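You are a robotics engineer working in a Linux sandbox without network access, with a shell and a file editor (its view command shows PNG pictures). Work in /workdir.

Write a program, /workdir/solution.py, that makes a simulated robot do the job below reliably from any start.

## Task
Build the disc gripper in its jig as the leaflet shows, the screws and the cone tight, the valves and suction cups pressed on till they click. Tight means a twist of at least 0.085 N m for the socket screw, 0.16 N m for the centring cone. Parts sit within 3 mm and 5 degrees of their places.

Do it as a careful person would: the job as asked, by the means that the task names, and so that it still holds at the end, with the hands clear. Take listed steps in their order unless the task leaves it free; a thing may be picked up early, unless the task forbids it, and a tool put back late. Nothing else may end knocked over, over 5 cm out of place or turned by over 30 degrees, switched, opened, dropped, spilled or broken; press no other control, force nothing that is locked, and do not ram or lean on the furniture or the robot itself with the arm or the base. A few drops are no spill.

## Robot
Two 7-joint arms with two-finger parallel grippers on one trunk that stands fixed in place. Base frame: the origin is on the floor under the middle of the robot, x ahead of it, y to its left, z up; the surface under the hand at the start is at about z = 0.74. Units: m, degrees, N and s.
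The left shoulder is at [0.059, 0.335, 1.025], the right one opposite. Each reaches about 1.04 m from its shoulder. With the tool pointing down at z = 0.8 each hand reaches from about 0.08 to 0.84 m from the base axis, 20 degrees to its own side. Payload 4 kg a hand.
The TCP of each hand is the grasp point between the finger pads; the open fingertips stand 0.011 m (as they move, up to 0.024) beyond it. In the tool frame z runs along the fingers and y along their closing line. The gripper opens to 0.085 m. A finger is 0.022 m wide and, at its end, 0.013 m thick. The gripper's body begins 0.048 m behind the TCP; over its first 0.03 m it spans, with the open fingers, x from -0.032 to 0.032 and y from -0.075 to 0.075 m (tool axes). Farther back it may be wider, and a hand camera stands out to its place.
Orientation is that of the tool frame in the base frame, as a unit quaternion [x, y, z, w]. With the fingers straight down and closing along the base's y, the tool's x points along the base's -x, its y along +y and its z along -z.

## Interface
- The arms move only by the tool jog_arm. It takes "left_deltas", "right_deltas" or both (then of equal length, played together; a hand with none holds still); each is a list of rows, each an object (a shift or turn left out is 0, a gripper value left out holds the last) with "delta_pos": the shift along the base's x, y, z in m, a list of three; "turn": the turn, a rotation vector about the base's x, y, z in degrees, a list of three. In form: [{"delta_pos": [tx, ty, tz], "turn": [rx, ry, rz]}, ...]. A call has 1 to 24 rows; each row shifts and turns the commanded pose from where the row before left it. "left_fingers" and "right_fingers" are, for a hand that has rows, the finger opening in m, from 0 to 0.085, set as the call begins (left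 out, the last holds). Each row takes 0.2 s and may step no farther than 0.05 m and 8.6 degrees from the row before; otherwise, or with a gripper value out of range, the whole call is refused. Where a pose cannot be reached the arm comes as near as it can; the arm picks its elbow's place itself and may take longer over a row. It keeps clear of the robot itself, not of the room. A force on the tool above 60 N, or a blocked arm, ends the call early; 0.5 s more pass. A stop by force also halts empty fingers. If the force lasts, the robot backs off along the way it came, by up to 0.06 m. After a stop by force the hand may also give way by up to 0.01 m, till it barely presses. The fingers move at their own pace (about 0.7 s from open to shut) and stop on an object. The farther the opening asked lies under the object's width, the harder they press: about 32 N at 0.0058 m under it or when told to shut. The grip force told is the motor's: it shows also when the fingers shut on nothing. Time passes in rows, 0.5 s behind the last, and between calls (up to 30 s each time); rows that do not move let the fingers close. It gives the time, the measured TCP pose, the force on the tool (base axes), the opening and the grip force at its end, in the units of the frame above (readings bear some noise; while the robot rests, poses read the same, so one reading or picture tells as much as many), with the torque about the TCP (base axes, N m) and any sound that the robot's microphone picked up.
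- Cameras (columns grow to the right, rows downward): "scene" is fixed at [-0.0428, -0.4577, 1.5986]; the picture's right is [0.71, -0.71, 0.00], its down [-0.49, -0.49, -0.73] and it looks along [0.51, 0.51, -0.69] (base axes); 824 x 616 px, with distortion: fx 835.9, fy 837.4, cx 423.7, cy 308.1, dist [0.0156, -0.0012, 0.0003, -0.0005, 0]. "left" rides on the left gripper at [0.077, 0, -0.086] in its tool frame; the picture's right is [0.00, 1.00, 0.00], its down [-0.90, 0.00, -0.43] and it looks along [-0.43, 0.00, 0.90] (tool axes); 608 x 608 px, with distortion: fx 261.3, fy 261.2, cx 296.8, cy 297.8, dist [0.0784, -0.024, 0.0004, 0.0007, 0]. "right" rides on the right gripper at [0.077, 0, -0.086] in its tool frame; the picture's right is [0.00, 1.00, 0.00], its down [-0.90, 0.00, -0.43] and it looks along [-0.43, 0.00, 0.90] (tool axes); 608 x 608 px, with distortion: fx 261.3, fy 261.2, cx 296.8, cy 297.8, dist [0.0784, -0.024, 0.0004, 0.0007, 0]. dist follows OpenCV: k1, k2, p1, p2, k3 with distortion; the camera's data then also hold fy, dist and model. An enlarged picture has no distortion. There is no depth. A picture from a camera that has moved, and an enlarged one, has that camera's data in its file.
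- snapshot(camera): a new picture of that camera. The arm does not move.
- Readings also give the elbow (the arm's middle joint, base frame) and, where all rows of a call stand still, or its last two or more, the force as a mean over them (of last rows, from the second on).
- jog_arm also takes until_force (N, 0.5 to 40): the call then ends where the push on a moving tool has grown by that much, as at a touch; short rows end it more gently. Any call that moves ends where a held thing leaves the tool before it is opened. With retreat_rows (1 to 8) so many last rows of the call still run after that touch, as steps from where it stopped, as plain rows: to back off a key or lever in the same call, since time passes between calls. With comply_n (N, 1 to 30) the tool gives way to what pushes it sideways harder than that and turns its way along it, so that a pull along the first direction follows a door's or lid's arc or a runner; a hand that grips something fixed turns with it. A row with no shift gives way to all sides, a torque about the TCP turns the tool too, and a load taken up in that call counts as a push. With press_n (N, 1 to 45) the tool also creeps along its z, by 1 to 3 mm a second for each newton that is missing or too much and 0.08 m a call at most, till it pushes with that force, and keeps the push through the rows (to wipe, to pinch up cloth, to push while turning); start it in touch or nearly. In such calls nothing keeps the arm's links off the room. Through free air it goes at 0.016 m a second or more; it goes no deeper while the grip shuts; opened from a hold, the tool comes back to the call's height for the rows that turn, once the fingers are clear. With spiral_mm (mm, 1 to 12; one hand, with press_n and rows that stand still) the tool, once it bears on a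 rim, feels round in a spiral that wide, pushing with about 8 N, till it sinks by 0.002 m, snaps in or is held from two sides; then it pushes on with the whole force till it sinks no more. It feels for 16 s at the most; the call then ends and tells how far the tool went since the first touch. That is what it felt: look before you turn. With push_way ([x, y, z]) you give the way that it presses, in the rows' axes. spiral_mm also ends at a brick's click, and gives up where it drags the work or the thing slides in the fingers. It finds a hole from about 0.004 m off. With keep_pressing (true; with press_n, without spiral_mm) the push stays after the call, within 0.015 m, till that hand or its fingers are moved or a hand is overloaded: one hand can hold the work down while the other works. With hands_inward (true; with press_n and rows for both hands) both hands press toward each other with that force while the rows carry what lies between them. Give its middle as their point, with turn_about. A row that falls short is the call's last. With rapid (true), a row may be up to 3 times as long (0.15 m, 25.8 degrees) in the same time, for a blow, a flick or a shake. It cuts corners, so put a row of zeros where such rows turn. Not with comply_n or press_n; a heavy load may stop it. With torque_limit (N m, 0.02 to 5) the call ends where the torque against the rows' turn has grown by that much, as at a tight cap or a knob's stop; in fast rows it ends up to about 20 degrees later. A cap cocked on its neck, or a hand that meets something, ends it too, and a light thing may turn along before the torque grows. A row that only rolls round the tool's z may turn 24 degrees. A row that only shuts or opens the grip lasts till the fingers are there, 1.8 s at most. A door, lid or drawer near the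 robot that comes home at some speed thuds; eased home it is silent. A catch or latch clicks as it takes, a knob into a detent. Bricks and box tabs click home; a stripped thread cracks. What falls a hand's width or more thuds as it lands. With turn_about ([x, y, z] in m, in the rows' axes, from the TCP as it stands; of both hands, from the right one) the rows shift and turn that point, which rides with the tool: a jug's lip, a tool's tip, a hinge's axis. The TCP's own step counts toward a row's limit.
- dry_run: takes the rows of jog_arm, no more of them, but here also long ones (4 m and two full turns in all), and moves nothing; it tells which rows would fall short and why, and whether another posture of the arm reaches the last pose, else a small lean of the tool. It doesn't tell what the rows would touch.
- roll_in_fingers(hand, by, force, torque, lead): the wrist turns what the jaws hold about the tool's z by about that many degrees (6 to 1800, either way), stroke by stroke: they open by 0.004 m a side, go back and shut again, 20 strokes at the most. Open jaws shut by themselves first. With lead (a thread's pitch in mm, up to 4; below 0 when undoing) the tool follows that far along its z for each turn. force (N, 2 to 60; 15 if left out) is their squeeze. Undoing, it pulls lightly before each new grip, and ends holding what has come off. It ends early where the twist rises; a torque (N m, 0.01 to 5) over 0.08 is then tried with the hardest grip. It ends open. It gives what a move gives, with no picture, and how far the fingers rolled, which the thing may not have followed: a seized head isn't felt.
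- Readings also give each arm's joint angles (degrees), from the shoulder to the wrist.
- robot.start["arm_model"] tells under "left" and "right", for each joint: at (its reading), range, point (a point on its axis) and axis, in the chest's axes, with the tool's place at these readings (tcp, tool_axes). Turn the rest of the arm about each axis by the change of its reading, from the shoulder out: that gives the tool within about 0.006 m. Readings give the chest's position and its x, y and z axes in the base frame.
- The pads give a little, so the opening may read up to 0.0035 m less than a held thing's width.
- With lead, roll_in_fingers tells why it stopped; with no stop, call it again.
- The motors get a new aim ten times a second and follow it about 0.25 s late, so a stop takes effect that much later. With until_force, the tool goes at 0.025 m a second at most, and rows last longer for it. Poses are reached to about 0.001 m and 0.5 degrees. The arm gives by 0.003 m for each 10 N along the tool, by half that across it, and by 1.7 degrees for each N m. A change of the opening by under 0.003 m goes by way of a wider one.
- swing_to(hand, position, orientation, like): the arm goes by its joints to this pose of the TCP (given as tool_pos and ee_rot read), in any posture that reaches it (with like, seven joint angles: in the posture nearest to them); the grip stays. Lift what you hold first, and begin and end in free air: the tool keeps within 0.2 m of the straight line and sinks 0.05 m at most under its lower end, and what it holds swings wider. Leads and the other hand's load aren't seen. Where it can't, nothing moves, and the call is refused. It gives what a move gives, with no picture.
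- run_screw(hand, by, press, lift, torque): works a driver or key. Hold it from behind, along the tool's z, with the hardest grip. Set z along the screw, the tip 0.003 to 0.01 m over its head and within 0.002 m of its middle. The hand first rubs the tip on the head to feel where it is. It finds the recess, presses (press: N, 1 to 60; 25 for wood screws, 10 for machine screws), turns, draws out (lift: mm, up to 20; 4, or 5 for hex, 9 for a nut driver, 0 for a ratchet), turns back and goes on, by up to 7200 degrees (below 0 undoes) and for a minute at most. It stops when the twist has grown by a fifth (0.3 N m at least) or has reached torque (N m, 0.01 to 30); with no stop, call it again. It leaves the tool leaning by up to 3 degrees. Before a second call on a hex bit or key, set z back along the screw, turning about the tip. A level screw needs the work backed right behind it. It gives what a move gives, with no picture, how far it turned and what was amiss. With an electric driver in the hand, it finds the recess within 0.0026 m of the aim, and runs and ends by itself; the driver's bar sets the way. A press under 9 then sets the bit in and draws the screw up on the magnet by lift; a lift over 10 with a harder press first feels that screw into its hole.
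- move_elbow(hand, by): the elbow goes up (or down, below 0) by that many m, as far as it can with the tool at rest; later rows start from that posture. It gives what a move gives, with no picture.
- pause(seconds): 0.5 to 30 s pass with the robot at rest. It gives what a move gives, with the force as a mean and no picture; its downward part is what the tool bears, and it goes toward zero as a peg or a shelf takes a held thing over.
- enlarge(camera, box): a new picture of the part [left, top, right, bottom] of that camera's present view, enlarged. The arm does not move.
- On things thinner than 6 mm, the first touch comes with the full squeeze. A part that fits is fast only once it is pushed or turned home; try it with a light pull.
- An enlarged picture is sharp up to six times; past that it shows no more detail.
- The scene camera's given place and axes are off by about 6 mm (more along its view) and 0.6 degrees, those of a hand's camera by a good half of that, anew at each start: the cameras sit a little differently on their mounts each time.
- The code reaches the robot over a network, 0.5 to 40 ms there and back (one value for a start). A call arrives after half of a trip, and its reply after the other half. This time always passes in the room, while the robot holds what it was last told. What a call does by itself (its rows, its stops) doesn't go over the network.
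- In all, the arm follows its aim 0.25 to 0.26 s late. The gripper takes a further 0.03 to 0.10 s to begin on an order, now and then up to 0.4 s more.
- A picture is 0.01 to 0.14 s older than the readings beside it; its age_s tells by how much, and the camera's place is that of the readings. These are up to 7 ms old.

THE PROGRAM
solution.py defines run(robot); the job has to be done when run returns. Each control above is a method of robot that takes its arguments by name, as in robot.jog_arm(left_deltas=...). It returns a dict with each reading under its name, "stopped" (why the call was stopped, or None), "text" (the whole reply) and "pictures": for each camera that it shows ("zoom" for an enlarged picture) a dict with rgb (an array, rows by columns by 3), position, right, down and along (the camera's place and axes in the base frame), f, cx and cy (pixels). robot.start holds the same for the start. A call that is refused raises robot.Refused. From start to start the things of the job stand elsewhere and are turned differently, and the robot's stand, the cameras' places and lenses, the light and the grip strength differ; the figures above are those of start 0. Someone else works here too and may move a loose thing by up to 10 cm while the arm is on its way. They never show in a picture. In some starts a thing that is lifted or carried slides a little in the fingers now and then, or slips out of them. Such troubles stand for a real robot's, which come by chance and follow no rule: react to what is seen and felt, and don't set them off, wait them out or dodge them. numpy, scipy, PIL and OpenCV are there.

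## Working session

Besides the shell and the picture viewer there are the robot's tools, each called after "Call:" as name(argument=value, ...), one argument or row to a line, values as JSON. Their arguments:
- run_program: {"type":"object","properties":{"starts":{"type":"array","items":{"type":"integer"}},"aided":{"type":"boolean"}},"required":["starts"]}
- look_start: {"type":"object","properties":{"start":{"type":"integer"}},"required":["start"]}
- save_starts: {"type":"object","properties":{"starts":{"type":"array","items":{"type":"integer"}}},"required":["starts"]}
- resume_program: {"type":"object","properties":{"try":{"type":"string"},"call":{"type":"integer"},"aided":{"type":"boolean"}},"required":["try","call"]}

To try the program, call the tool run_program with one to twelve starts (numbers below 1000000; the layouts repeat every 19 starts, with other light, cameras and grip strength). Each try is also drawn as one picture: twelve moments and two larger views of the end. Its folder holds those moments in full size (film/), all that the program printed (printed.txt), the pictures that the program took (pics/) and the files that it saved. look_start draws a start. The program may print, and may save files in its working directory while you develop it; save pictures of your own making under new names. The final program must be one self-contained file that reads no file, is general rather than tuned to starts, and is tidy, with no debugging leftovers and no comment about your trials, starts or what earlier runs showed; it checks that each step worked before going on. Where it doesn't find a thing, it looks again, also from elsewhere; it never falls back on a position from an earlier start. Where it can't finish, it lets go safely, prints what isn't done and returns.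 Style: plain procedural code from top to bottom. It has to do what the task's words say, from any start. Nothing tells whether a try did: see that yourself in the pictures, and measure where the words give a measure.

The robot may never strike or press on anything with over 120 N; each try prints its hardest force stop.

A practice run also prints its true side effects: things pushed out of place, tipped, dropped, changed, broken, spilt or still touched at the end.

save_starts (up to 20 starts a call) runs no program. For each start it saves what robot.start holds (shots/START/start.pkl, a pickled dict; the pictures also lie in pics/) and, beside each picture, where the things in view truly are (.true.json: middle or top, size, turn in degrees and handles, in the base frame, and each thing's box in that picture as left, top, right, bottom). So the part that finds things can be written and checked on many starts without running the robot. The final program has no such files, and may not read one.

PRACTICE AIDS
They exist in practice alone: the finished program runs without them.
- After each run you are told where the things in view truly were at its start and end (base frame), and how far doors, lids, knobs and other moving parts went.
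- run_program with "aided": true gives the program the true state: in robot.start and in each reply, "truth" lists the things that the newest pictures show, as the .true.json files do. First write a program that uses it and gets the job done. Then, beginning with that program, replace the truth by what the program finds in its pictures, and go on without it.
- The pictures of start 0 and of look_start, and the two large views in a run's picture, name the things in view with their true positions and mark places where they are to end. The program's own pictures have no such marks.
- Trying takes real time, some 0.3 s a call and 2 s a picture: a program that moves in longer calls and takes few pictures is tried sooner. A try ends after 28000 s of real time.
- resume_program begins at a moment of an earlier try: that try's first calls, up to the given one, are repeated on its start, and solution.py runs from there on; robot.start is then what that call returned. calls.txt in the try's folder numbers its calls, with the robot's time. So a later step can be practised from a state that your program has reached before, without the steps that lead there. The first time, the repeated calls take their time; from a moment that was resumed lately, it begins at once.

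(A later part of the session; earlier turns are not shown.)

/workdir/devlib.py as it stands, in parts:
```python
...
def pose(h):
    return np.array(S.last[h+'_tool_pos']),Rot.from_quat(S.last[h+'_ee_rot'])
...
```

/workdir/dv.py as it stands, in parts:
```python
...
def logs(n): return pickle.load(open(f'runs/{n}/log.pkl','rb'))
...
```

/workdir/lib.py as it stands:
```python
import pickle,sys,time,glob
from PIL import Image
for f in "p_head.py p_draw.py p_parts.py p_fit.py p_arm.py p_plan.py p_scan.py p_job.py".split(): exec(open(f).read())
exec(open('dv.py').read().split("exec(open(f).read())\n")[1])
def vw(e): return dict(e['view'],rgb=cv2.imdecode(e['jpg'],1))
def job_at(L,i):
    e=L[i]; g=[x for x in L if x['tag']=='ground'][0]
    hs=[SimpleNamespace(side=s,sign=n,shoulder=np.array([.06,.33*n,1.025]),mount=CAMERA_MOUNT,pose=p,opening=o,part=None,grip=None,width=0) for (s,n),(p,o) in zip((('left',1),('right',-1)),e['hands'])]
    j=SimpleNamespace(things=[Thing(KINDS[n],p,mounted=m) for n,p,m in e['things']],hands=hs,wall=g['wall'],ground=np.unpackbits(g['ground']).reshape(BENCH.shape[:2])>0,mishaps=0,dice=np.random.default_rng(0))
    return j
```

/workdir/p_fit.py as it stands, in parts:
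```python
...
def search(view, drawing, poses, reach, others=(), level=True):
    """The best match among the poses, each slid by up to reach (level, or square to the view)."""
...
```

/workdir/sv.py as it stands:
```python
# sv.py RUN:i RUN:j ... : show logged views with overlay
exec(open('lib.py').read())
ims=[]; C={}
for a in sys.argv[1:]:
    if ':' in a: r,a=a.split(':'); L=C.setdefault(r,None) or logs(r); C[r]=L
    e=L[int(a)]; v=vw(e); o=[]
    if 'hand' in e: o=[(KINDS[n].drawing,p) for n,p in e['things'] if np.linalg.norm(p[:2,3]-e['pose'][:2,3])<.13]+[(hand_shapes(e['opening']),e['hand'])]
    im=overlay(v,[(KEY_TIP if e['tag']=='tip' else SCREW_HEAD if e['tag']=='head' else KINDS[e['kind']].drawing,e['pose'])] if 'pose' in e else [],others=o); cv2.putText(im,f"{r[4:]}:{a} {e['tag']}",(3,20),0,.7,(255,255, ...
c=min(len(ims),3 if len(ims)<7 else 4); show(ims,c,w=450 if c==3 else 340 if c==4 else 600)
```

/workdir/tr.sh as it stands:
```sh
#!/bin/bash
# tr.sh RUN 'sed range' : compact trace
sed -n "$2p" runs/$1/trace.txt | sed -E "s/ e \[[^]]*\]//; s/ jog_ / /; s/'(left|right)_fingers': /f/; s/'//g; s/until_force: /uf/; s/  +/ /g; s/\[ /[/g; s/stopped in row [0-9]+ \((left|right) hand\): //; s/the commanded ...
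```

```bash
cd /workdir && python3 rep.py 030_start57 030_start61 030_start65 | cut -c1-1500
```

```text
030_start57 t=443.1 scans 25 strokes 0/0 <spring 17 [559.2 -187.4 751. ] tilt 0 head 0 lv 0.74 area 409 0.8> |block gblock:21[2.6,0.1,1.9,-0.1,-0.3,-0.3]0.91 mblock:23[-0.8,0.3,3.5]0.92 |plate 
  !!#71 175.5 the plate has slipped from the fingers <plate 29 [446.4 -83.5 768.5] tilt 3 head -102 lv 0.74 area 18532 16.0> |(l,room 21.2,21.2,lean 3) <plate 31 [447.3 -84. 767.1] tilt 4 head -105 lv 0.74 area 9747 17.6> |(l,room 21.1,21.1,lean 4) 
  !!#86 241.0 the plate has slipped from the fingers <plate 33 [445.8 -84.4 767.7] tilt 3 head -98 lv 0.74 area 20289 16.5> |(l,room 22.0,22.0,lean 3) <plate 35 [446.2 -85.2 767.9] tilt 4 head -105 lv 0.74 area 9660 18.5> |(r,room 22.6,22.6,lean 4) 
  !!#102 317.9 the plate is not between the fingers <plate 37 [435. -81.2 767.7] tilt 3 head -99 lv 0.74 area 19019 14.0> |(l,room 21.5,21.5,lean 3) <plate 39 [435.1 -82. 767.7] tilt 4 head -103 lv 0.74 area 9824 17.3> |(r,room 22.1,22.1,lean 4) spiral |screw 
  !!#132 421.8 the screw has slipped from the fingers <screw 48 [288.1 -115.5 744.4] tilt 83 head 51 lv 0.74 area 263 0.8> | None <=h screw 83 None 0.1>
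   low:
030_start61 t=1266.8 scans 12 strokes 16/17 |block |plate gplate:16[-1.1,-0.0,-2.0,-0.3,-0.4,-0.0]0.89 |screw spiral |(r,room 4.2,4.2,lean 12) spiral |key handle_28_[_-0.82___0.___108.34] handle_50_[_10.16___0.___109.6_] 
  !!#241 642.0 the key has shifted in the fingers handle_66_[_-0.61___0.___119.28] handle_67_[_-1.69___0.___119.66] handle_68_[__1.08___0.___118.59] 
  !!#255 667.3 the key needs a fresh grip | mkey:72[-0.2,4.3,-1.6]0.88 |cone |valve | 
  !!#355 1005.5 the valve has slipped from the fingers <valve 96 [504.1 248.3 747.6] tilt 89 head -41 lv 0.74 area 773 1.1> | None <=h valve 89 ('left', 6.6, -35, 'left', 0, 'w', np.float64(15.1)) 0.4> <valve 98 [503.4 248.2 746.4] tilt 90 head -41 lv 0.74 area 497 1.6> | None <=h valve 90 ('left', 6.1, -35, 'left', 0, 'w', np.float64(15.1)) 0.4> <=h valve 89 ('left', 48.3, -35, 'left', 0, 'w', np.float64(15.1)) 0.6> <valve 99 [415.8 -51.6 746.9] tilt 90 head 180 lv 0.74 area 546 3.2> | None <=h valve 90 ('left', 49.5, -35, 'left', 0, 'w', np.float64(15.1)) 0.4> <valve 100 [416. -52.2 746.9] tilt 90 head 180 lv 0.74 area 531 3.2> | None <=h valve 90 ('right', 12.3, 0, 'left', 90, 'w', np.float64(15.1)) 0.5> <=h valve 90 ('right', 18.7, -35, 'left', 0, 'w', np.float64(15.1)) 0.5> <valve 101 [417.2 -51.6 747.6] tilt 90 head -75 lv 0.74 area 663 3.3> | None <=h valve 90 ('right', 19.4, -35, 'left', 0, 'w', np.float64(15.1)) 0.5> <valve 102 [417.2 -50.6 746.8] tilt 90 head -75 lv 0.74 area 491 2.6> | None <=h valve 90 ('right', 19.6, -35, 'left', 0, 'w', np.float64(15.1)) 0.5> 
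  !!#399 1117.1 the valve has slipped from the fingers 
  !!#401 1119.9 the right arm was stopped: stopped in row 2 (right hand): the held thing left the tool; the commanded pose is now the measured one <valve 103 [436.5 -128.4 747.3] tilt 91 head 90 lv 0.74 area 697 0.8> | None <=h valve 91 ('left', 2.6, 0, 'left', 90, 'w', np.float64(15.1)) 0.3> <valve 105 [437. -130.7 747.2] tilt 90 head 90 lv 0.74 area 275 1.5> | None <=h valve 90 None 0.2> |spring None <=h spring 0 None 1.8> | <spring 106 [475.4 -101. 751. ] tilt 0 head 0 lv 0.74 area 350 2.3> |valve None <=h valve 90 None 0.2> |spring None <=h spring 0 None 1.4> | mspring:107[2.6,0.5,-3.5]0.64 <spring 108 [512.8 -80.8 750.6] tilt 0 head 0 lv 0.74 area 330 2.2> |valve None <=h valve 90 None 0.3> |spring None <=h spring 0 None 1.8> |cup <cup 110 [418.2 -51.1 751.9] tilt 0 head 0 lv 0.74 area 1202 4.7> |valve None <=h valve 90 None 0.3> |spring None <=h spring 0 None 1.5> | OOR#449 
  !!#450 1244.8 the robot refused a move: it found no way there; nothing moved SWING#451 OOR#452 
  !!#453 1246.8 the robot refused a move: it found no way there; nothing moved SWING#454 OOR#455 
  !!#456 1248.7 the robot refused a move: it found no way there; nothing moved SWING#457 OOR#458 
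  !!#459 1250.6 the robot refused a move: it found no way there; nothing moved SWING#460 OOR#461 
  !!#462 1252.5 the robot refused a move: it found no way there; nothing moved SWING#463 OOR#464 
  !!#465 1254.4 the robot refused a move: it found no way there; nothing moved SWING#466 OOR#467 
  !!#468 1256.3 the robot refused a move: it found no way there; nothing moved SWING#469 OOR#470 
  !!#471 1258.2 the robot refused a move: it found no way there; nothing moved SWING#472 OOR#473 
  !!#474 1260.1 the robot refused a move: it found no way there; nothing moved SWING#475 OOR#477 
  !!#478 1263.0 the robot refused a move: it found no way there; nothing moved SWING#479 OOR#480 
  !!#481 1264.9 the robot refused a move: it found no way there; nothing moved SWING#482 OOR#483 
  !!#484 1266.8 the robot refused a move: it found no way there; nothing moved SWING#485
   low: mspring=0.55
030_start65 t=830.1 scans 37 strokes 9/15 SWING#17 |block gblock:12[-2.3,-0.0,-1.1,0.1,-0.1,-0.1]0.87 |plate |screw spiral |(r,room 4.2,4.2,lean 12) gscrew:24[-0.5,-0.2,-3.5,0.6,1.2,-0.0]0.89 spiral 
  !!#94 249.5 the screw does not go in <screw 26 [445.6 193.3 744.4] tilt 83 head -152 lv 0.74 area 116 1.2> | None <=h screw 83 ('right', 23.8, -35, 'left', 0, 'w', np.float64(9.8)) 0.2> <screw 27 [429. 175.3 750.9] tilt 180 head 5 lv 0.74 area 0 1.2> 
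  !!#102 272.6 the screw is not where it was <screw 28 [425. 189.5 750.9] tilt 178 head -96 lv 0.74 area 136 0.6> | None <=h screw 178 ('right', 35.4, 0, 'left', 178, 'w', np.float64(9.9)) 1.5> <screw 30 [425.6 190.7 750.6] tilt 0 head 0 lv 0.74 area 96 1.2> | spiral |key mkey:35[-5.8,-2.5,-0.7]0.97 handle_68_[_-0.34___0.___109.77] 
  !!#267 671.0 the key has shifted in the fingers handle_76_[__0.16___0.___116.32] handle_77_[__1.14___0.___116.06] handle_78_[_-0.56___0.___115.99] 
  !!#281 696.3 the key needs a fresh grip | 
  !!#289 708.9 the key has slipped from the fingers <key 88 [600.5 -418.1 755.2] tilt 84 head -1 lv 0.74 area 0 1.9> | mkey:91[3.1,-5.3,-1.6]0.48 UNSEEN <key 94 [705.1 633.5 746.4] tilt 88 head -90 lv 0.74 area 0 1.6> <key 106 [601.5 -421.9 747.5] tilt 87 head 2 lv 0.74 area 0 2.0> <key 108 [599.2 -421.7 755. ] tilt 84 head -1 lv 0.74 area 0 1.8> <key 110 [697.6 -592.6 748.5] tilt 87 head 90 lv 0.74 area 0 1.3> SWING#356
   low: mkey=0.48
```

```bash
cd /workdir && grep -n "TROUBLE" runs/030_start57/trace.txt | head; W=170 ./tr.sh 030_start57 '88,150'
```

```text
78:!! TROUBLE the plate has slipped from the fingers
94:!! TROUBLE the plate has slipped from the fingers
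113:!! TROUBLE the plate is not between the fingers
149:!! TROUBLE the screw has slipped from the fingers
== plate (left, 21.1, 21.1, 4) 0.1
#82 231.5 l {f0.081} [447.1 -84.4 809.2] y77 F [-0.9, 0.3, -0.1] o 0.0809 0.2 
 measure plate 32 [-0.8 -0.8 1.1 0. 0.1 -0. ] [446.9 -83.3 745.3] 0.92 
#84 237.0 l [446.9 -83.3 809.8] y77 F [-0.4, 0.1, 0.0] o 0.0809 0.1 
#85 239.3 l {uf6} [446.9 -83.3 764.8] y77 F [1.0, 0.6, 0.7] o 0.0809 0.1 
#86 241.0 l {f0.0} [446.9 -83.3 764.8] y77 F [-0.2, -0.2, 0.2] o 0.0683 24.3 
!! TROUBLE the plate has slipped from the fingers
#87 243.2 l [446.9 -83.3 809.8] y77 F [0.9, -1.5, 0.3] o 0.0 20.6 [the held thing left the tool; ]
#88 245.1 l [446.7 -83.7 854.3] y77 F [-0.3, -0.5, -0.2] o 0.0 20.1 
#89 249.2 l [326.8 470.2 980.7] y75 F [0.2, 1.4, 0.2] o 0.0 20.3 
#90 253.3 r [376.6 -82.1 1094.9] y-180 F [-0.2, 0.8, 0.2] o 0.0296 0.0 
 anyhow plate 33 [445.8 -84.4 767.7] tilt 3 head -98 lv 0.74 area 20289 16.5
 scan 34 17.1 + [(plate, 446, -83, 745, 3)] - [] cut 1
== plate (left, 22.0, 22.0, 3) 0.1
#93 274.8 r [329.4 -471.9 979.5] y-75 F [0.1, -0.2, -1.0] o 0.0296 0.0 
#94 279.2 l {f0.081} [449.2 -85.4 809.9] y77 F [-0.1, -0.9, -0.2] o 0.0812 0.1 
 anyhow plate 35 [446.2 -85.2 767.9] tilt 4 head -105 lv 0.74 area 9660 18.5
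== plate (right, 22.6, 22.6, 4) 0.1
#96 302.3 l [330.7 468.7 977.6] y75 F [-0.2, 0.2, 0.6] o 0.0812 0.1 
#97 306.0 r {f0.081} [446.2 -81.8 810.5] y-103 F [0.9, -0.2, 0.8] o 0.0814 0.1 
 measure plate 36 [-0.6 0.2 0.3 -0.4 0.1 0. ] [446. -83.5 745.3] 0.85 
#99 310.5 r [446. -83.5 809.8] y-103 F [0.0, -0.3, -1.3] o 0.0814 0.0 
#100 312.8 r {uf6} [446.8 -83.2 765.4] y-103 F [-1.4, -0.1, -0.6] o 0.0814 0.0 
#101 315.2 r {f0.0} [449.1 -83.1 774.6] y-103 F [1.7, -0.3, 14.7] o 0.0382 24.0 
#102 317.9 r {f0.081} [448.9 -83.3 774.6] y-103 F [-0.1, -0.4, -0.6] o 0.0812 0.0 
!! TROUBLE the plate is not between the fingers
#103 319.9 r [447.2 -84.4 809.4] y-104 F [0.3, -0.4, 0.0] o 0.0812 0.1 
#104 323.3 r [375.1 -85.2 1095.1] y-180 F [-0.1, -0.1, -0.1] o 0.0812 0.1 
 anyhow plate 37 [435. -81.2 767.7] tilt 3 head -99 lv 0.74 area 19019 14.0
 scan 38 14.5 + [(plate, 435, -80, 745, 3)] - [] cut 1
== plate (left, 21.5, 21.5, 3) 0.1
#107 342.1 r [329.1 -470.8 978.8] y-75 F [0.4, -0.8, -0.5] o 0.0812 0.0 
#108 346.6 l {f0.081} [431.3 -80. 811.6] y76 F [0.3, -1.7, -0.6] o 0.0812 0.1 
 anyhow plate 39 [435.1 -82. 767.7] tilt 4 head -103 lv 0.74 area 9824 17.3
== plate (right, 22.1, 22.1, 4) 0.0
#110 368.3 l [332.8 471.4 980.6] y75 F [0.6, -0.8, 0.1] o 0.0812 0.0 
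#111 371.9 r {f0.081} [436.2 -79.1 811.8] y-104 F [0.3, -0.9, 0.5] o 0.0812 0.1 
 measure plate 40 [1.3 0.8 0.8 -0.2 0.1 -0. ] [436.7 -79.7 745.5] 0.86 
#113 377.0 r [436.7 -79.7 810. ] y-104 F [0.1, -0.5, 0.8] o 0.0812 0.0 
#114 379.3 r {uf6} [436.9 -80.4 764. ] y-104 F [-0.2, 0.1, 0.0] o 0.0812 0.0 
#115 381.0 r {f0.0} [436.9 -80.4 764. ] y-104 F [-0.9, 0.0, 0.2] o 0.0679 25.1 
#116 382.9 r [436.9 -80.4 809. ] y-104 F [-0.5, -0.2, -1.7] o 0.0679 24.8 
#117 387.8 r [509.4 20.2 879.3] y-0 F [0.3, 0.3, -2.2] o 0.0679 25.0 
 grip plate 41 [0.9 -0.1 -1.1 -0. 3.5 -0.4] [0.9 -0.1 18.4] 0.88 
 measure block 42 [-2. -0.6 0.6 -0.1 -0.1 0.5] [467.8 20.3 765.8] 0.97 
#120 394.9 r [467.8 20.2 841.9] y0 F [-0.5, -1.2, -1.8] o 0.0679 23.9 
#121 396.8 r {uf8} [467.4 20.4 835.4] y0 F [-1.1, 0.5, -1.6] o 0.0679 24.5 [TOUCH]
#122 401.1 r {press_n: 8, spiral_mm: 4} [466.5 19.7 822.3] y0 F [-0.4, -0.9, -2.2] o 0.0679 24.4 [went: [-0.0012, -0.0027, -0.013], it sank and bears again, or is held fr
 depth [-0.9 -0.7 0. 0.1 -0. 0.1]
#123 402.8 r {f0.076} [466.6 19.7 822.2] y0 F [0.6, 0.0, 1.4] o 0.0765 0.0 
#124 404.5 r [466.6 19.7 867.2] y0 F [-1.0, -0.5, -0.1] o 0.077 0.0 
 measure plate 43 [-1.2 -0.7 0.5 -0. 0. 0.1] [466.5 19.6 804.2] 0.92 
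CHECKPOINT screw 125
== screw (right, 2.0, 2.0, 0) 0.2
#126 413.5 r {f0.023} [587.5 -170. 844.4] y-90 F [0.0, 0.5, 0.1] o 0.0224 0.1 
 measure screw 44 [0.7 -2. -1.6 0. -0. 0. ] [588.4 -170.9 764. ] 0.84 
#128 414.5 r [588.4 -170.9 844.5] y-90 F [0.0, -0.4, -0.5] o 0.0224 0.1 
#129 416.8 r {uf6} [587.8 -171.6 800.7] y-90 F [0.1, -0.8, 0.6] o 0.0224 0.1 
#130 419.2 r {uf3} [588.4 -170.9 796.9] y-90 F [-0.2, -0.5, 0.2] o 0.0228 0.2 [TOUCH]
#131 419.9 r [588.4 -170.9 799.7] y-90 F [-0.5, -0.3, -0.6] o 0.0223 0.1 
#132 421.8 r {f0.0} [588.4 -170.9 799.7] y-90 F [1.1, 0.4, -0.3] o 0.0102 24.1 
!! TROUBLE the screw has slipped from the fingers
#133 423.7 r [588.4 -170.9 844.7] y-90 F [0.8, -0.2, 1.1] o 0.0 20.5 [the held thing left the tool; ]
```

```bash
cd /workdir && python3 sv.py 030_start57:48 49 030_start65:88 106 108 89 && python3 - <<'E'
exec(open('lib.py').read())
L=logs('030_start65')
print([(i,e['tag']) for i,e in enumerate(L)][84:])
E
```

```text
Traceback (most recent call last):
  File "/workdir/sv.py", line 7, in <module>
    if 'hand' in e: o=[(KINDS[n].drawing,p) for n,p in e['things'] if np.linalg.norm(p[:2,3]-e['pose'][:2,3])<.13]+[(hand_shapes(e['opening']),e['hand'])]
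                                                ^^^
ValueError: too many values to unpack (expected 2)
```

View /tmp/a.png

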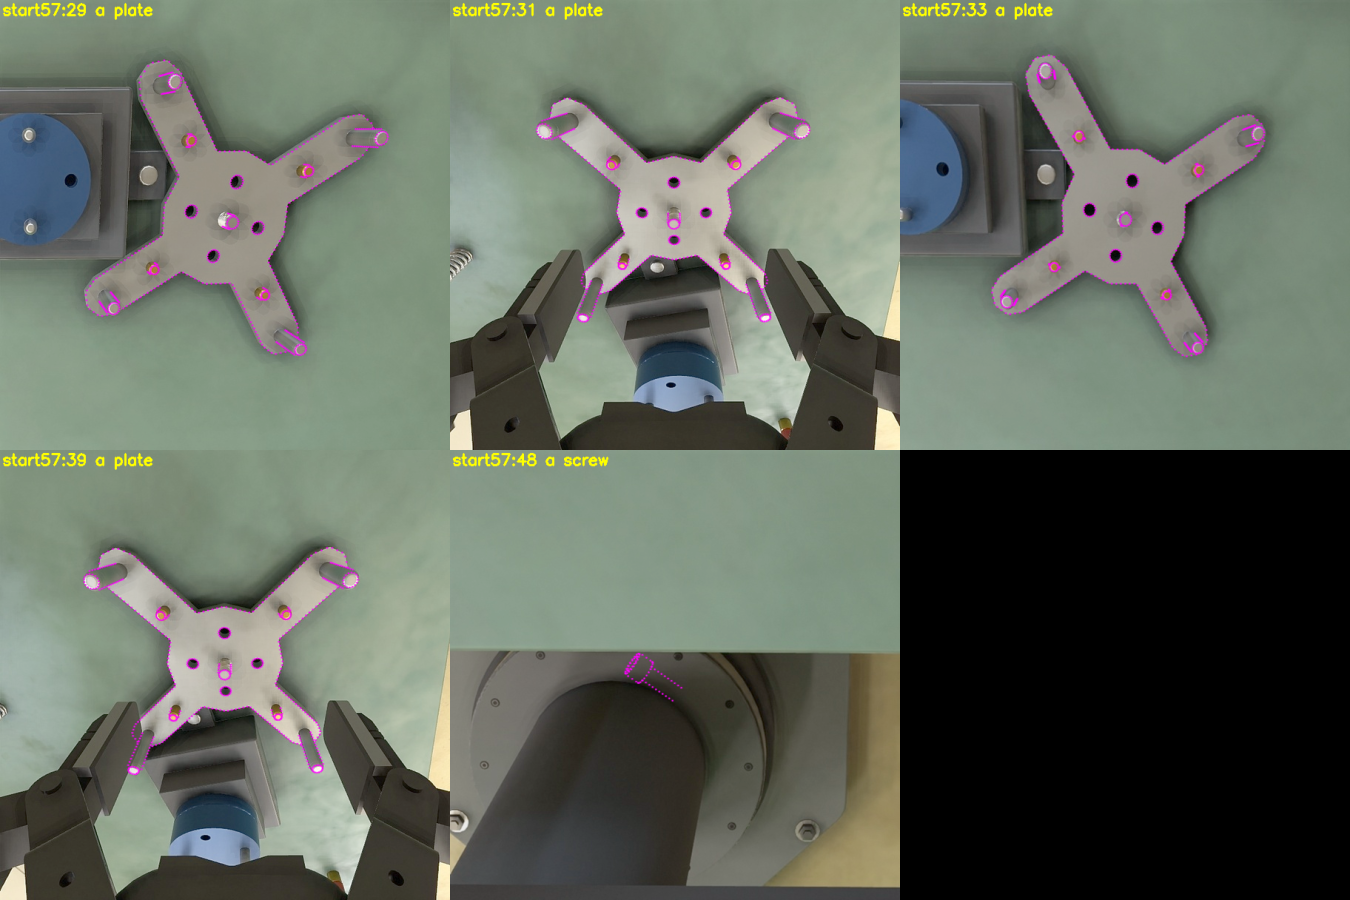

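```bash
cd /workdir && sed -i "s/if 'hand' in e: o=/if 'hand' in e and 'pose' in e: o=/" sv.py && python3 sv.py 030_start65:88 106 108 89 94 110
```

```text
(no output)
```

View /tmp/a.png

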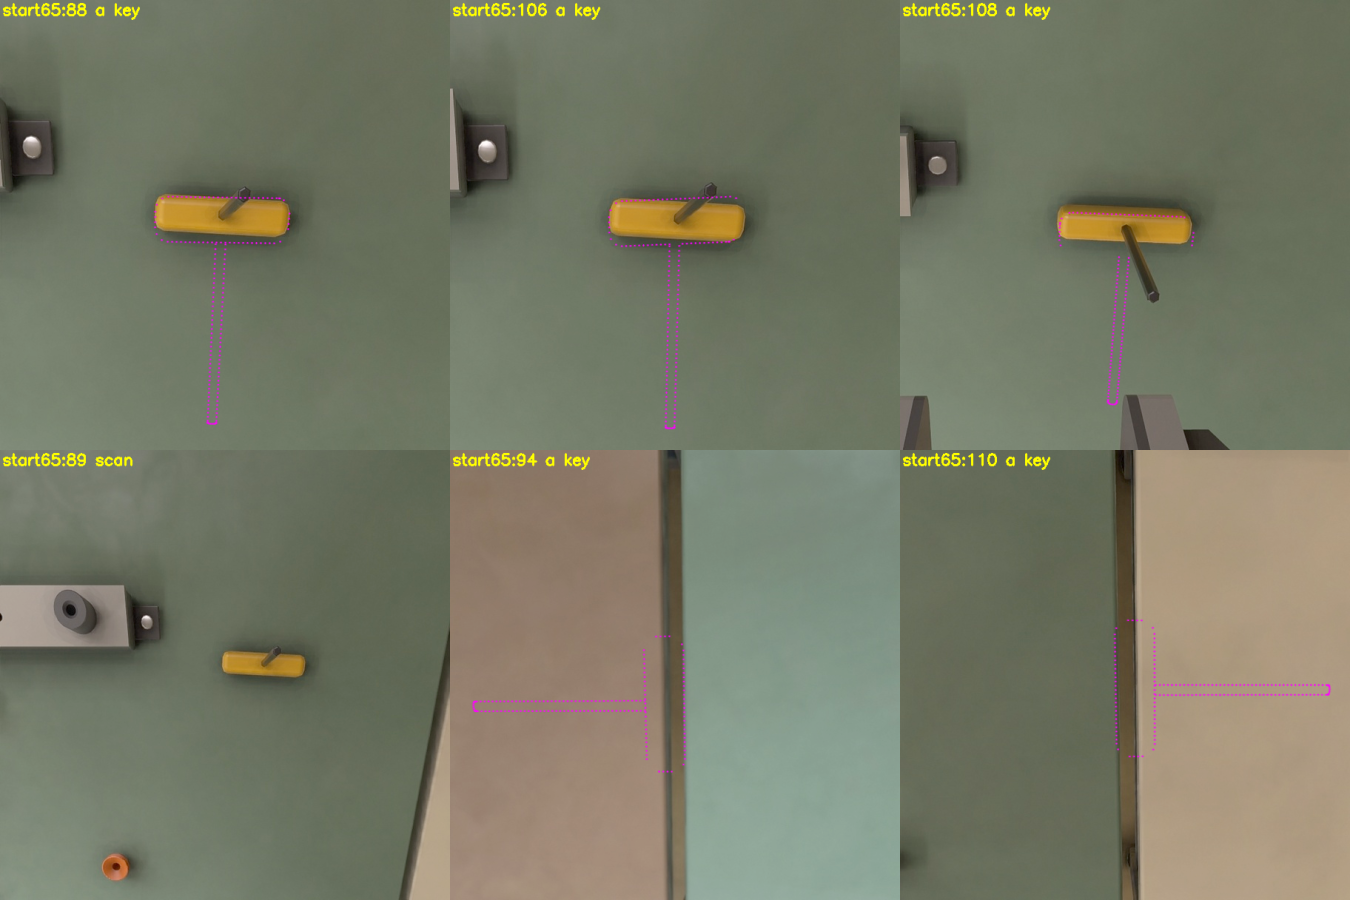

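```bash
cd /workdir && python3 - <<'E'
import glob,re
n=0
for r in sorted(glob.glob('runs/02[0-9]*')+glob.glob('runs/03*')):
    try: T=open(r+'/trace.txt').read().split('\n')
    except: continue
    t=0; tc=None; picks=0; out=[]
    for i,l in enumerate(T):
        if l.startswith('#'):
            w=l.split(); t=float(w[1])
            if re.search(r"_fingers': 0.0[,}]",l): tc=t; picks+=1
        if 'TROUBLE' in l and 'slipped' in l:
            nx=T[i+1] if T[i+1].startswith('#') else ''
            out.append((l.split()[3],round(t-(tc or 0),1),re.findall(r'\[[^]]*\]',nx)[:1]))
    print(r[5:],'t',t,'picks',picks,out)
E
```

```text
020_start10 t 838.5 picks 5 []
020_start16 t 1553.6 picks 13 []
020_start5 t 1174.2 picks 8 []
020_start7 t 1372.0 picks 5 []
021_start16 t 305.1 picks 5 []
021_start7 t 255.6 picks 3 []
022_start16 t 806.6 picks 0 []
023_start10 t 226.7 picks 5 []
023_start7 t 226.6 picks 5 []
024_start10 t 758.1 picks 5 []
024_start7 t 1494.3 picks 18 []
025_start39 t 729.6 picks 6 []
025_start41 t 1438.8 picks 19 []
025_start42 t 473.2 picks 5 []
025_start44 t 441.0 picks 6 [('plate', 3.3, ['[527.8 177.  842.4]'])]
025_start46 t 303.7 picks 3 []
025_start47 t 291.4 picks 3 []
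026_start42 t 123.1 picks 8 []
026_start44 t 120.8 picks 8 []
027_start41 t 143.6 picks 14 []
027_start42 t 140.6 picks 14 []
028_start57 t 226.3 picks 0 []
028_start58 t 1698.0 picks 11 [('valve', 1.8, ['[476.5  65.7 890.3]'])]
028_start59 t 1314.5 picks 9 []
028_start60 t 1161.7 picks 10 []
028_start61 t 1375.9 picks 12 [('spring', 10.1, ['[464.1 121.6 886.2]'])]
028_start62 t 1281.8 picks 9 []
028_start63 t 1509.9 picks 20 [('spring', 1.7, ['[ 460.6 -150.8  877.6]']), ('spring', 1.7, ['[ 490.9 -169.3  849.7]'])]
028_start64 t 276.5 picks 2 [('plate', 1.7, ['[697.3 -33.5 878. ]'])]
028_start65 t 215.2 picks 1 []
028_start66 t 1397.4 picks 13 []
028_start67 t 1357.4 picks 18 []
028_start68 t 1431.0 picks 18 []
029_start3 t 257.1 picks 0 []
030_start57 t 443.1 picks 6 [('plate', 6.5, ['[478.9  20.7 879.9]']), ('plate', 0.0, ['[446.9 -83.3 809.8]']), ('screw', 0.0, ['[ 588.4 -170.9  844.7]'])]
030_start58 t 1633.5 picks 22 []
030_start59 t 1670.7 picks 23 []
030_start60 t 1586.6 picks 22 [('cone', 0.0, ['[517.6  94.9 819.8]'])]
030_start61 t 1266.8 picks 15 [('valve', 2.0, ['[576.2 157.9 884.6]']), ('valve', 0.0, ['[425.6 -86.4 804.4]'])]
030_start62 t 1579.9 picks 21 []
030_start63 t 1553.4 picks 20 [('spring', 1.9, ['[ 439.6 -100.1  876. ]'])]
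030_start64 t 1570.8 picks 19 []
030_start65 t 830.1 picks 7 [('key', 1.9, ['[ 573.5 -229.4  918.4]'])]
030_start66 t 1481.6 picks 21 []
031_start59 t 558.8 picks 0 []
031_start65 t 556.0 picks 0 []
```

```bash
cd /workdir && python3 sv.py 030_start61:96 98 101 102 103 105 && grep -n "valve 102" runs/030_start61/trace.txt && W=170 ./tr.sh 030_start61 '/valve 102/,/valve 105/'; python3 - <<'E'
exec(open('lib.py').read())
L=logs('030_start61')
j=job_at(L,105)
print([(t.kind.name,*(t.pose[:3,3]*1e3).round().astype(int).tolist()) for t in j.things if not t.mounted or t.kind.name=='jig'])
E
```

```text
448:  anyhow valve 102 [417.2 -50.6 746.8] tilt 90 head -75 lv 0.74 area 491 2.6
 anyhow valve 102 [417.2 -50.6 746.8] tilt 90 head -75 lv 0.74 area 491 2.6
== valve None 0.0
=h valve 90 (right, 19.6, -35, left, 0, w, np.float64(15.1)) 0.5
#394 1109.4 r {f0.0281} [427.1 -88.6 803.7] y-255 F [0.2, 0.1, 1.3] o 0.0278 0.0 
#395 1110.2 r [427.1 -88.6 803.7] y-255 F [-0.6, -0.3, 0.3] o 0.0278 0.0 
#396 1112.4 r {uf6} [420.6 -63.7 769.5] y-255 F [-0.1, 0.4, -0.7] o 0.0278 0.1 
#397 1114.5 r {uf3} [420.6 -63.7 765.1] y-255 F [0.9, -0.2, 0.5] o 0.0278 0.2 [TOUCH]
#398 1115.2 r [420.6 -63.7 766.5] y-255 F [-0.1, 0.4, 0.1] o 0.0278 0.1 
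#399 1117.1 r {f0.0} [419.7 -63.6 766.8] y-255 F [-0.2, 1.2, -0.1] o 0.0141 20.7 
!! TROUBLE the valve has slipped from the fingers
#400 1119.1 r [425.6 -86.4 804.4] y-255 F [-0.5, -0.9, -0.4] o 0.0001 17.0 
#401 1119.9 r [425.3 -87.3 807.2] y-256 F [-0.2, 0.4, 0.7] o 0.0001 16.9 [the held thing left the tool; ]
!! TROUBLE the right arm was stopped: the held thing left the tool; 
#402 1121.8 r [432. -111.3 843.6] y-256 F [0.4, 0.0, 0.0] o 0.0001 16.8 
#403 1125.1 r [348.5 -61.9 1093.7] y-180 F [-0.9, 0.7, 0.7] o 0.0001 16.4 
 anyhow valve 103 [436.5 -128.4 747.3] tilt 91 head 90 lv 0.74 area 697 0.8
 scan 104 1.5 + [(valve, 437, -140, 747, 91)] - [] cut 0
== valve None 0.0
=h valve 91 (left, 2.6, 0, left, 90, w, np.float64(15.1)) 0.3
#406 1131.2 r [331.1 -469.5 981.4] y-75 F [-0.3, -0.3, -0.6] o 0.0001 16.8 
#407 1135.7 l {f0.0281} [437.4 -122.1 810.4] y90 F [1.0, -1.3, 0.1] o 0.028 0.1 
 anyhow valve 105 [437. -130.7 747.2] tilt 90 head 90 lv 0.74 area 275 1.5
[('valve', 582, 152, 740), ('valve', 417, 256, 740), ('jig', 517, 70, 740), ('cup', 386, -187, 740), ('spring', 436, -141, 740), ('spring', 477, -102, 740), ('spring', 681, -62, 740), ('key', 638, -224, 764), ('cup', 700, -207, 740), ('cup', 415, -350, 740), ('cup', 527, -234, 740), ('spring', 442, -215, 740)]
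```

View /tmp/a.png

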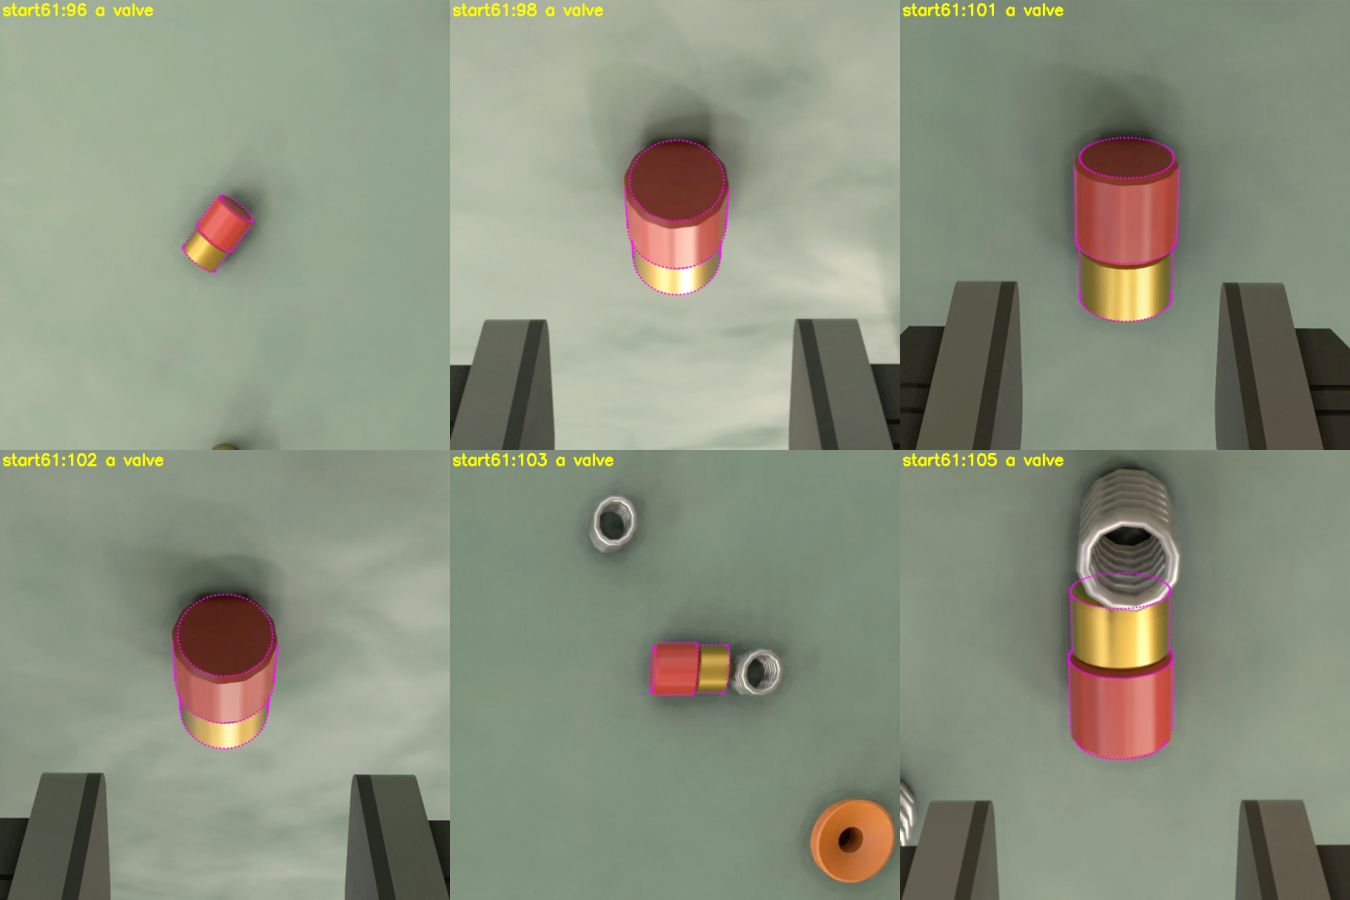

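```bash
cd /workdir && W=260 ./tr.sh 030_start61 '/^#443/,/^#453/'; grep -n -E "^ *(44[6-9]|45[0-3])" runs/030_start61/calls.txt | cut -c1-420; ls runs/030_start61; grep -h "swin" runs/0[23]*/trace.txt | cut -c1-60 | wc -l
```

```text
#443 1230.6 r [441.5 -217.1 813. ] y-240 F [0.2, -0.7, 0.1] o 0.0265 0.1 
#444 1232.9 r {uf6} [441.8 -215.5 767.4] y-240 F [0.2, 1.0, -0.7] o 0.0265 0.0 
#445 1234.9 r {uf3} [441.5 -217.1 764.7] y-240 F [0.3, 0.0, 1.2] o 0.0265 0.0 [TOUCH]
#446 1235.6 r [441.5 -217.1 769.2] y-240 F [-0.1, -0.1, 0.2] o 0.0265 0.1 
#447 1237.4 r {f0.0} [441.5 -217.1 769.2] y-240 F [-0.2, 0.4, -0.1] o 0.0138 20.8 
#448 1239.3 r [441.5 -217.1 814.2] y-240 F [-0.4, 0.2, -0.3] o 0.0138 21.3 
#449 1242.7 r [429.5 -35.4 838.5] y-220 F [-0.2, 0.5, -0.1] o 0.0138 21.8 [right hand out of reach, approached as far as the arm can: row 11 (row 11: joint 1 at its end (1 is at the shoulder); short by 0.02 m and 2.0 degrees)]
#450 1244.8 r [428.7 -36. 1019.6] y-220 F [0.2, 0.2, -0.4] o 0.0138 20.4 
!! TROUBLE the robot refused a move: it found no way there; nothing moved
#451 1244.8 r swin {position: [0.42, -0.3, 1.05], orientation: [0.2588190451025207, 0.9659258262890682, -1.584809575715882e-17, 5.914589856893348e-17], like: [-30, 25, -55, 95, 22, 72, 150]} [428.3 -36.2 1019.5] y-220 F [0.2, 0.2, -0.4] o 0.0138 20.4 
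#452 1245.8 r [428.9 -31.9 1015. ] y-219 F [0.7, -0.4, -0.5] o 0.0138 20.7 [right hand out of reach, approached as far as the arm can: row 1 (row 1: joint 1 at its end (1 is at the shoulder); short by 0.008 m and 1.0 degrees)]
#453 1246.8 r [428.9 -32.8 1020.5] y-219 F [-0.1, 1.2, -0.5] o 0.0138 20.2 
446:446 1235.6 s jog_arm
447:447 1237.4 s jog_arm
448:448 1239.3 s jog_arm
449:449 1242.7 s jog_arm
450:450 1244.8 s jog_arm
451:451 1245.8 s jog_arm
452:452 1246.8 s jog_arm
453:453 1247.7 s jog_arm
calls.txt
ck.pkl
film
film.png
log.pkl
pics
printed.txt
solution.py
trace.txt
82
```

```bash
cd /workdir && for r in 58 59 60 62; do W=230 ./tr.sh 030_start$r '/CHECKPOINT cone/,/CHECKPOINT valve/' | grep -E "depth|roll|measure cone" | tail -5; done
```

```text
 measure cone 110 [-0.9 1.6 -0.3 0. 0. -0. ] [548.1 133.2 739.9] 0.76 
 depth [0. 0. 3.4 0. -0. -0. ]
#401 1088.5 l roll {force: 15, torque: 0.25} [568.8 -27.9 851.1] y-47 F [-0.8, 1.1, 0.9] o 0.0545 0.1 [fingers rolled: 1020.0, strokes: 6]
#402 1139.6 l roll {force: 15, torque: 0.25} [568.2 -30. 849. ] y130 F [-0.5, -0.2, 0.4] o 0.0545 0.1 [fingers rolled: 414.0, strokes: 5, stopped: the twist at the wrist rose to the torque asked for]
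 measure cone 113 [0.3 0.5 -1.7 0. -0. -0. ] [568.3 -29.8 810. ] 0.77 
 measure cone 101 [-0. 1.3 0.3 0.1 -0. -0. ] [351.4 -210.7 740.3] 0.85 
 depth [1.1 -0.6 3.8 0.3 -0.2 -0.3]
#372 995.1 l roll {force: 15, torque: 0.25} [466.9 -128.3 849.3] y-45 F [0.1, 0.1, 0.3] o 0.0551 0.1 [fingers rolled: 1020.0, strokes: 6]
#373 1046.5 l roll {force: 15, torque: 0.25} [468.1 -128.7 848.2] y130 F [-0.5, 0.3, -0.1] o 0.0541 0.0 [fingers rolled: 409.0, strokes: 5, stopped: the twist at the wrist rose to the torque asked for]
 measure cone 104 [0.8 -0.4 -2.1 0.1 0. -0. ] [468.4 -129.6 809.2] 0.86 
 measure cone 100 [0.3 -0.3 -0.4 0.1 -0. 0. ] [517.8 97.8 739.6] 0.85 
 depth [0. 0. 5.3 -0. -0. 0. ]
#369 988.1 l roll {force: 15, torque: 0.25} [568. -79.7 849.7] y-36 F [-0.8, -0.2, 0.0] o 0.0549 0.1 [fingers rolled: 1010.0, strokes: 6]
#370 1039.5 l roll {force: 15, torque: 0.25} [567.8 -79.9 849.4] y132 F [0.5, -0.9, -0.7] o 0.0543 0.1 [fingers rolled: 424.0, strokes: 5, stopped: the twist at the wrist rose to the torque asked for]
 measure cone 103 [0.4 0.8 -0.2 0. 0.1 -0. ] [568. -78.5 810.3] 0.79 
 measure cone 89 [0.7 0.9 -0.3 0.1 0. -0. ] [674.4 265.3 739.7] 0.83 
 depth [0. 0. 3.6 0. -0. 0. ]
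#349 970.4 l roll {force: 15, torque: 0.25} [569.7 121. 846. ] y-41 F [0.2, 0.3, -0.8] o 0.0543 0.2 [fingers rolled: 1030.0, strokes: 6]
#350 1021.5 l roll {force: 15, torque: 0.25} [566.4 120.5 844.8] y148 F [-0.5, 0.2, -0.3] o 0.0543 0.1 [fingers rolled: 389.0, strokes: 5, stopped: the twist at the wrist rose to the torque asked for]
 measure cone 92 [0.1 -0.2 -1.2 -0. 0. -0. ] [567.9 119.9 809.9] 0.83 
```

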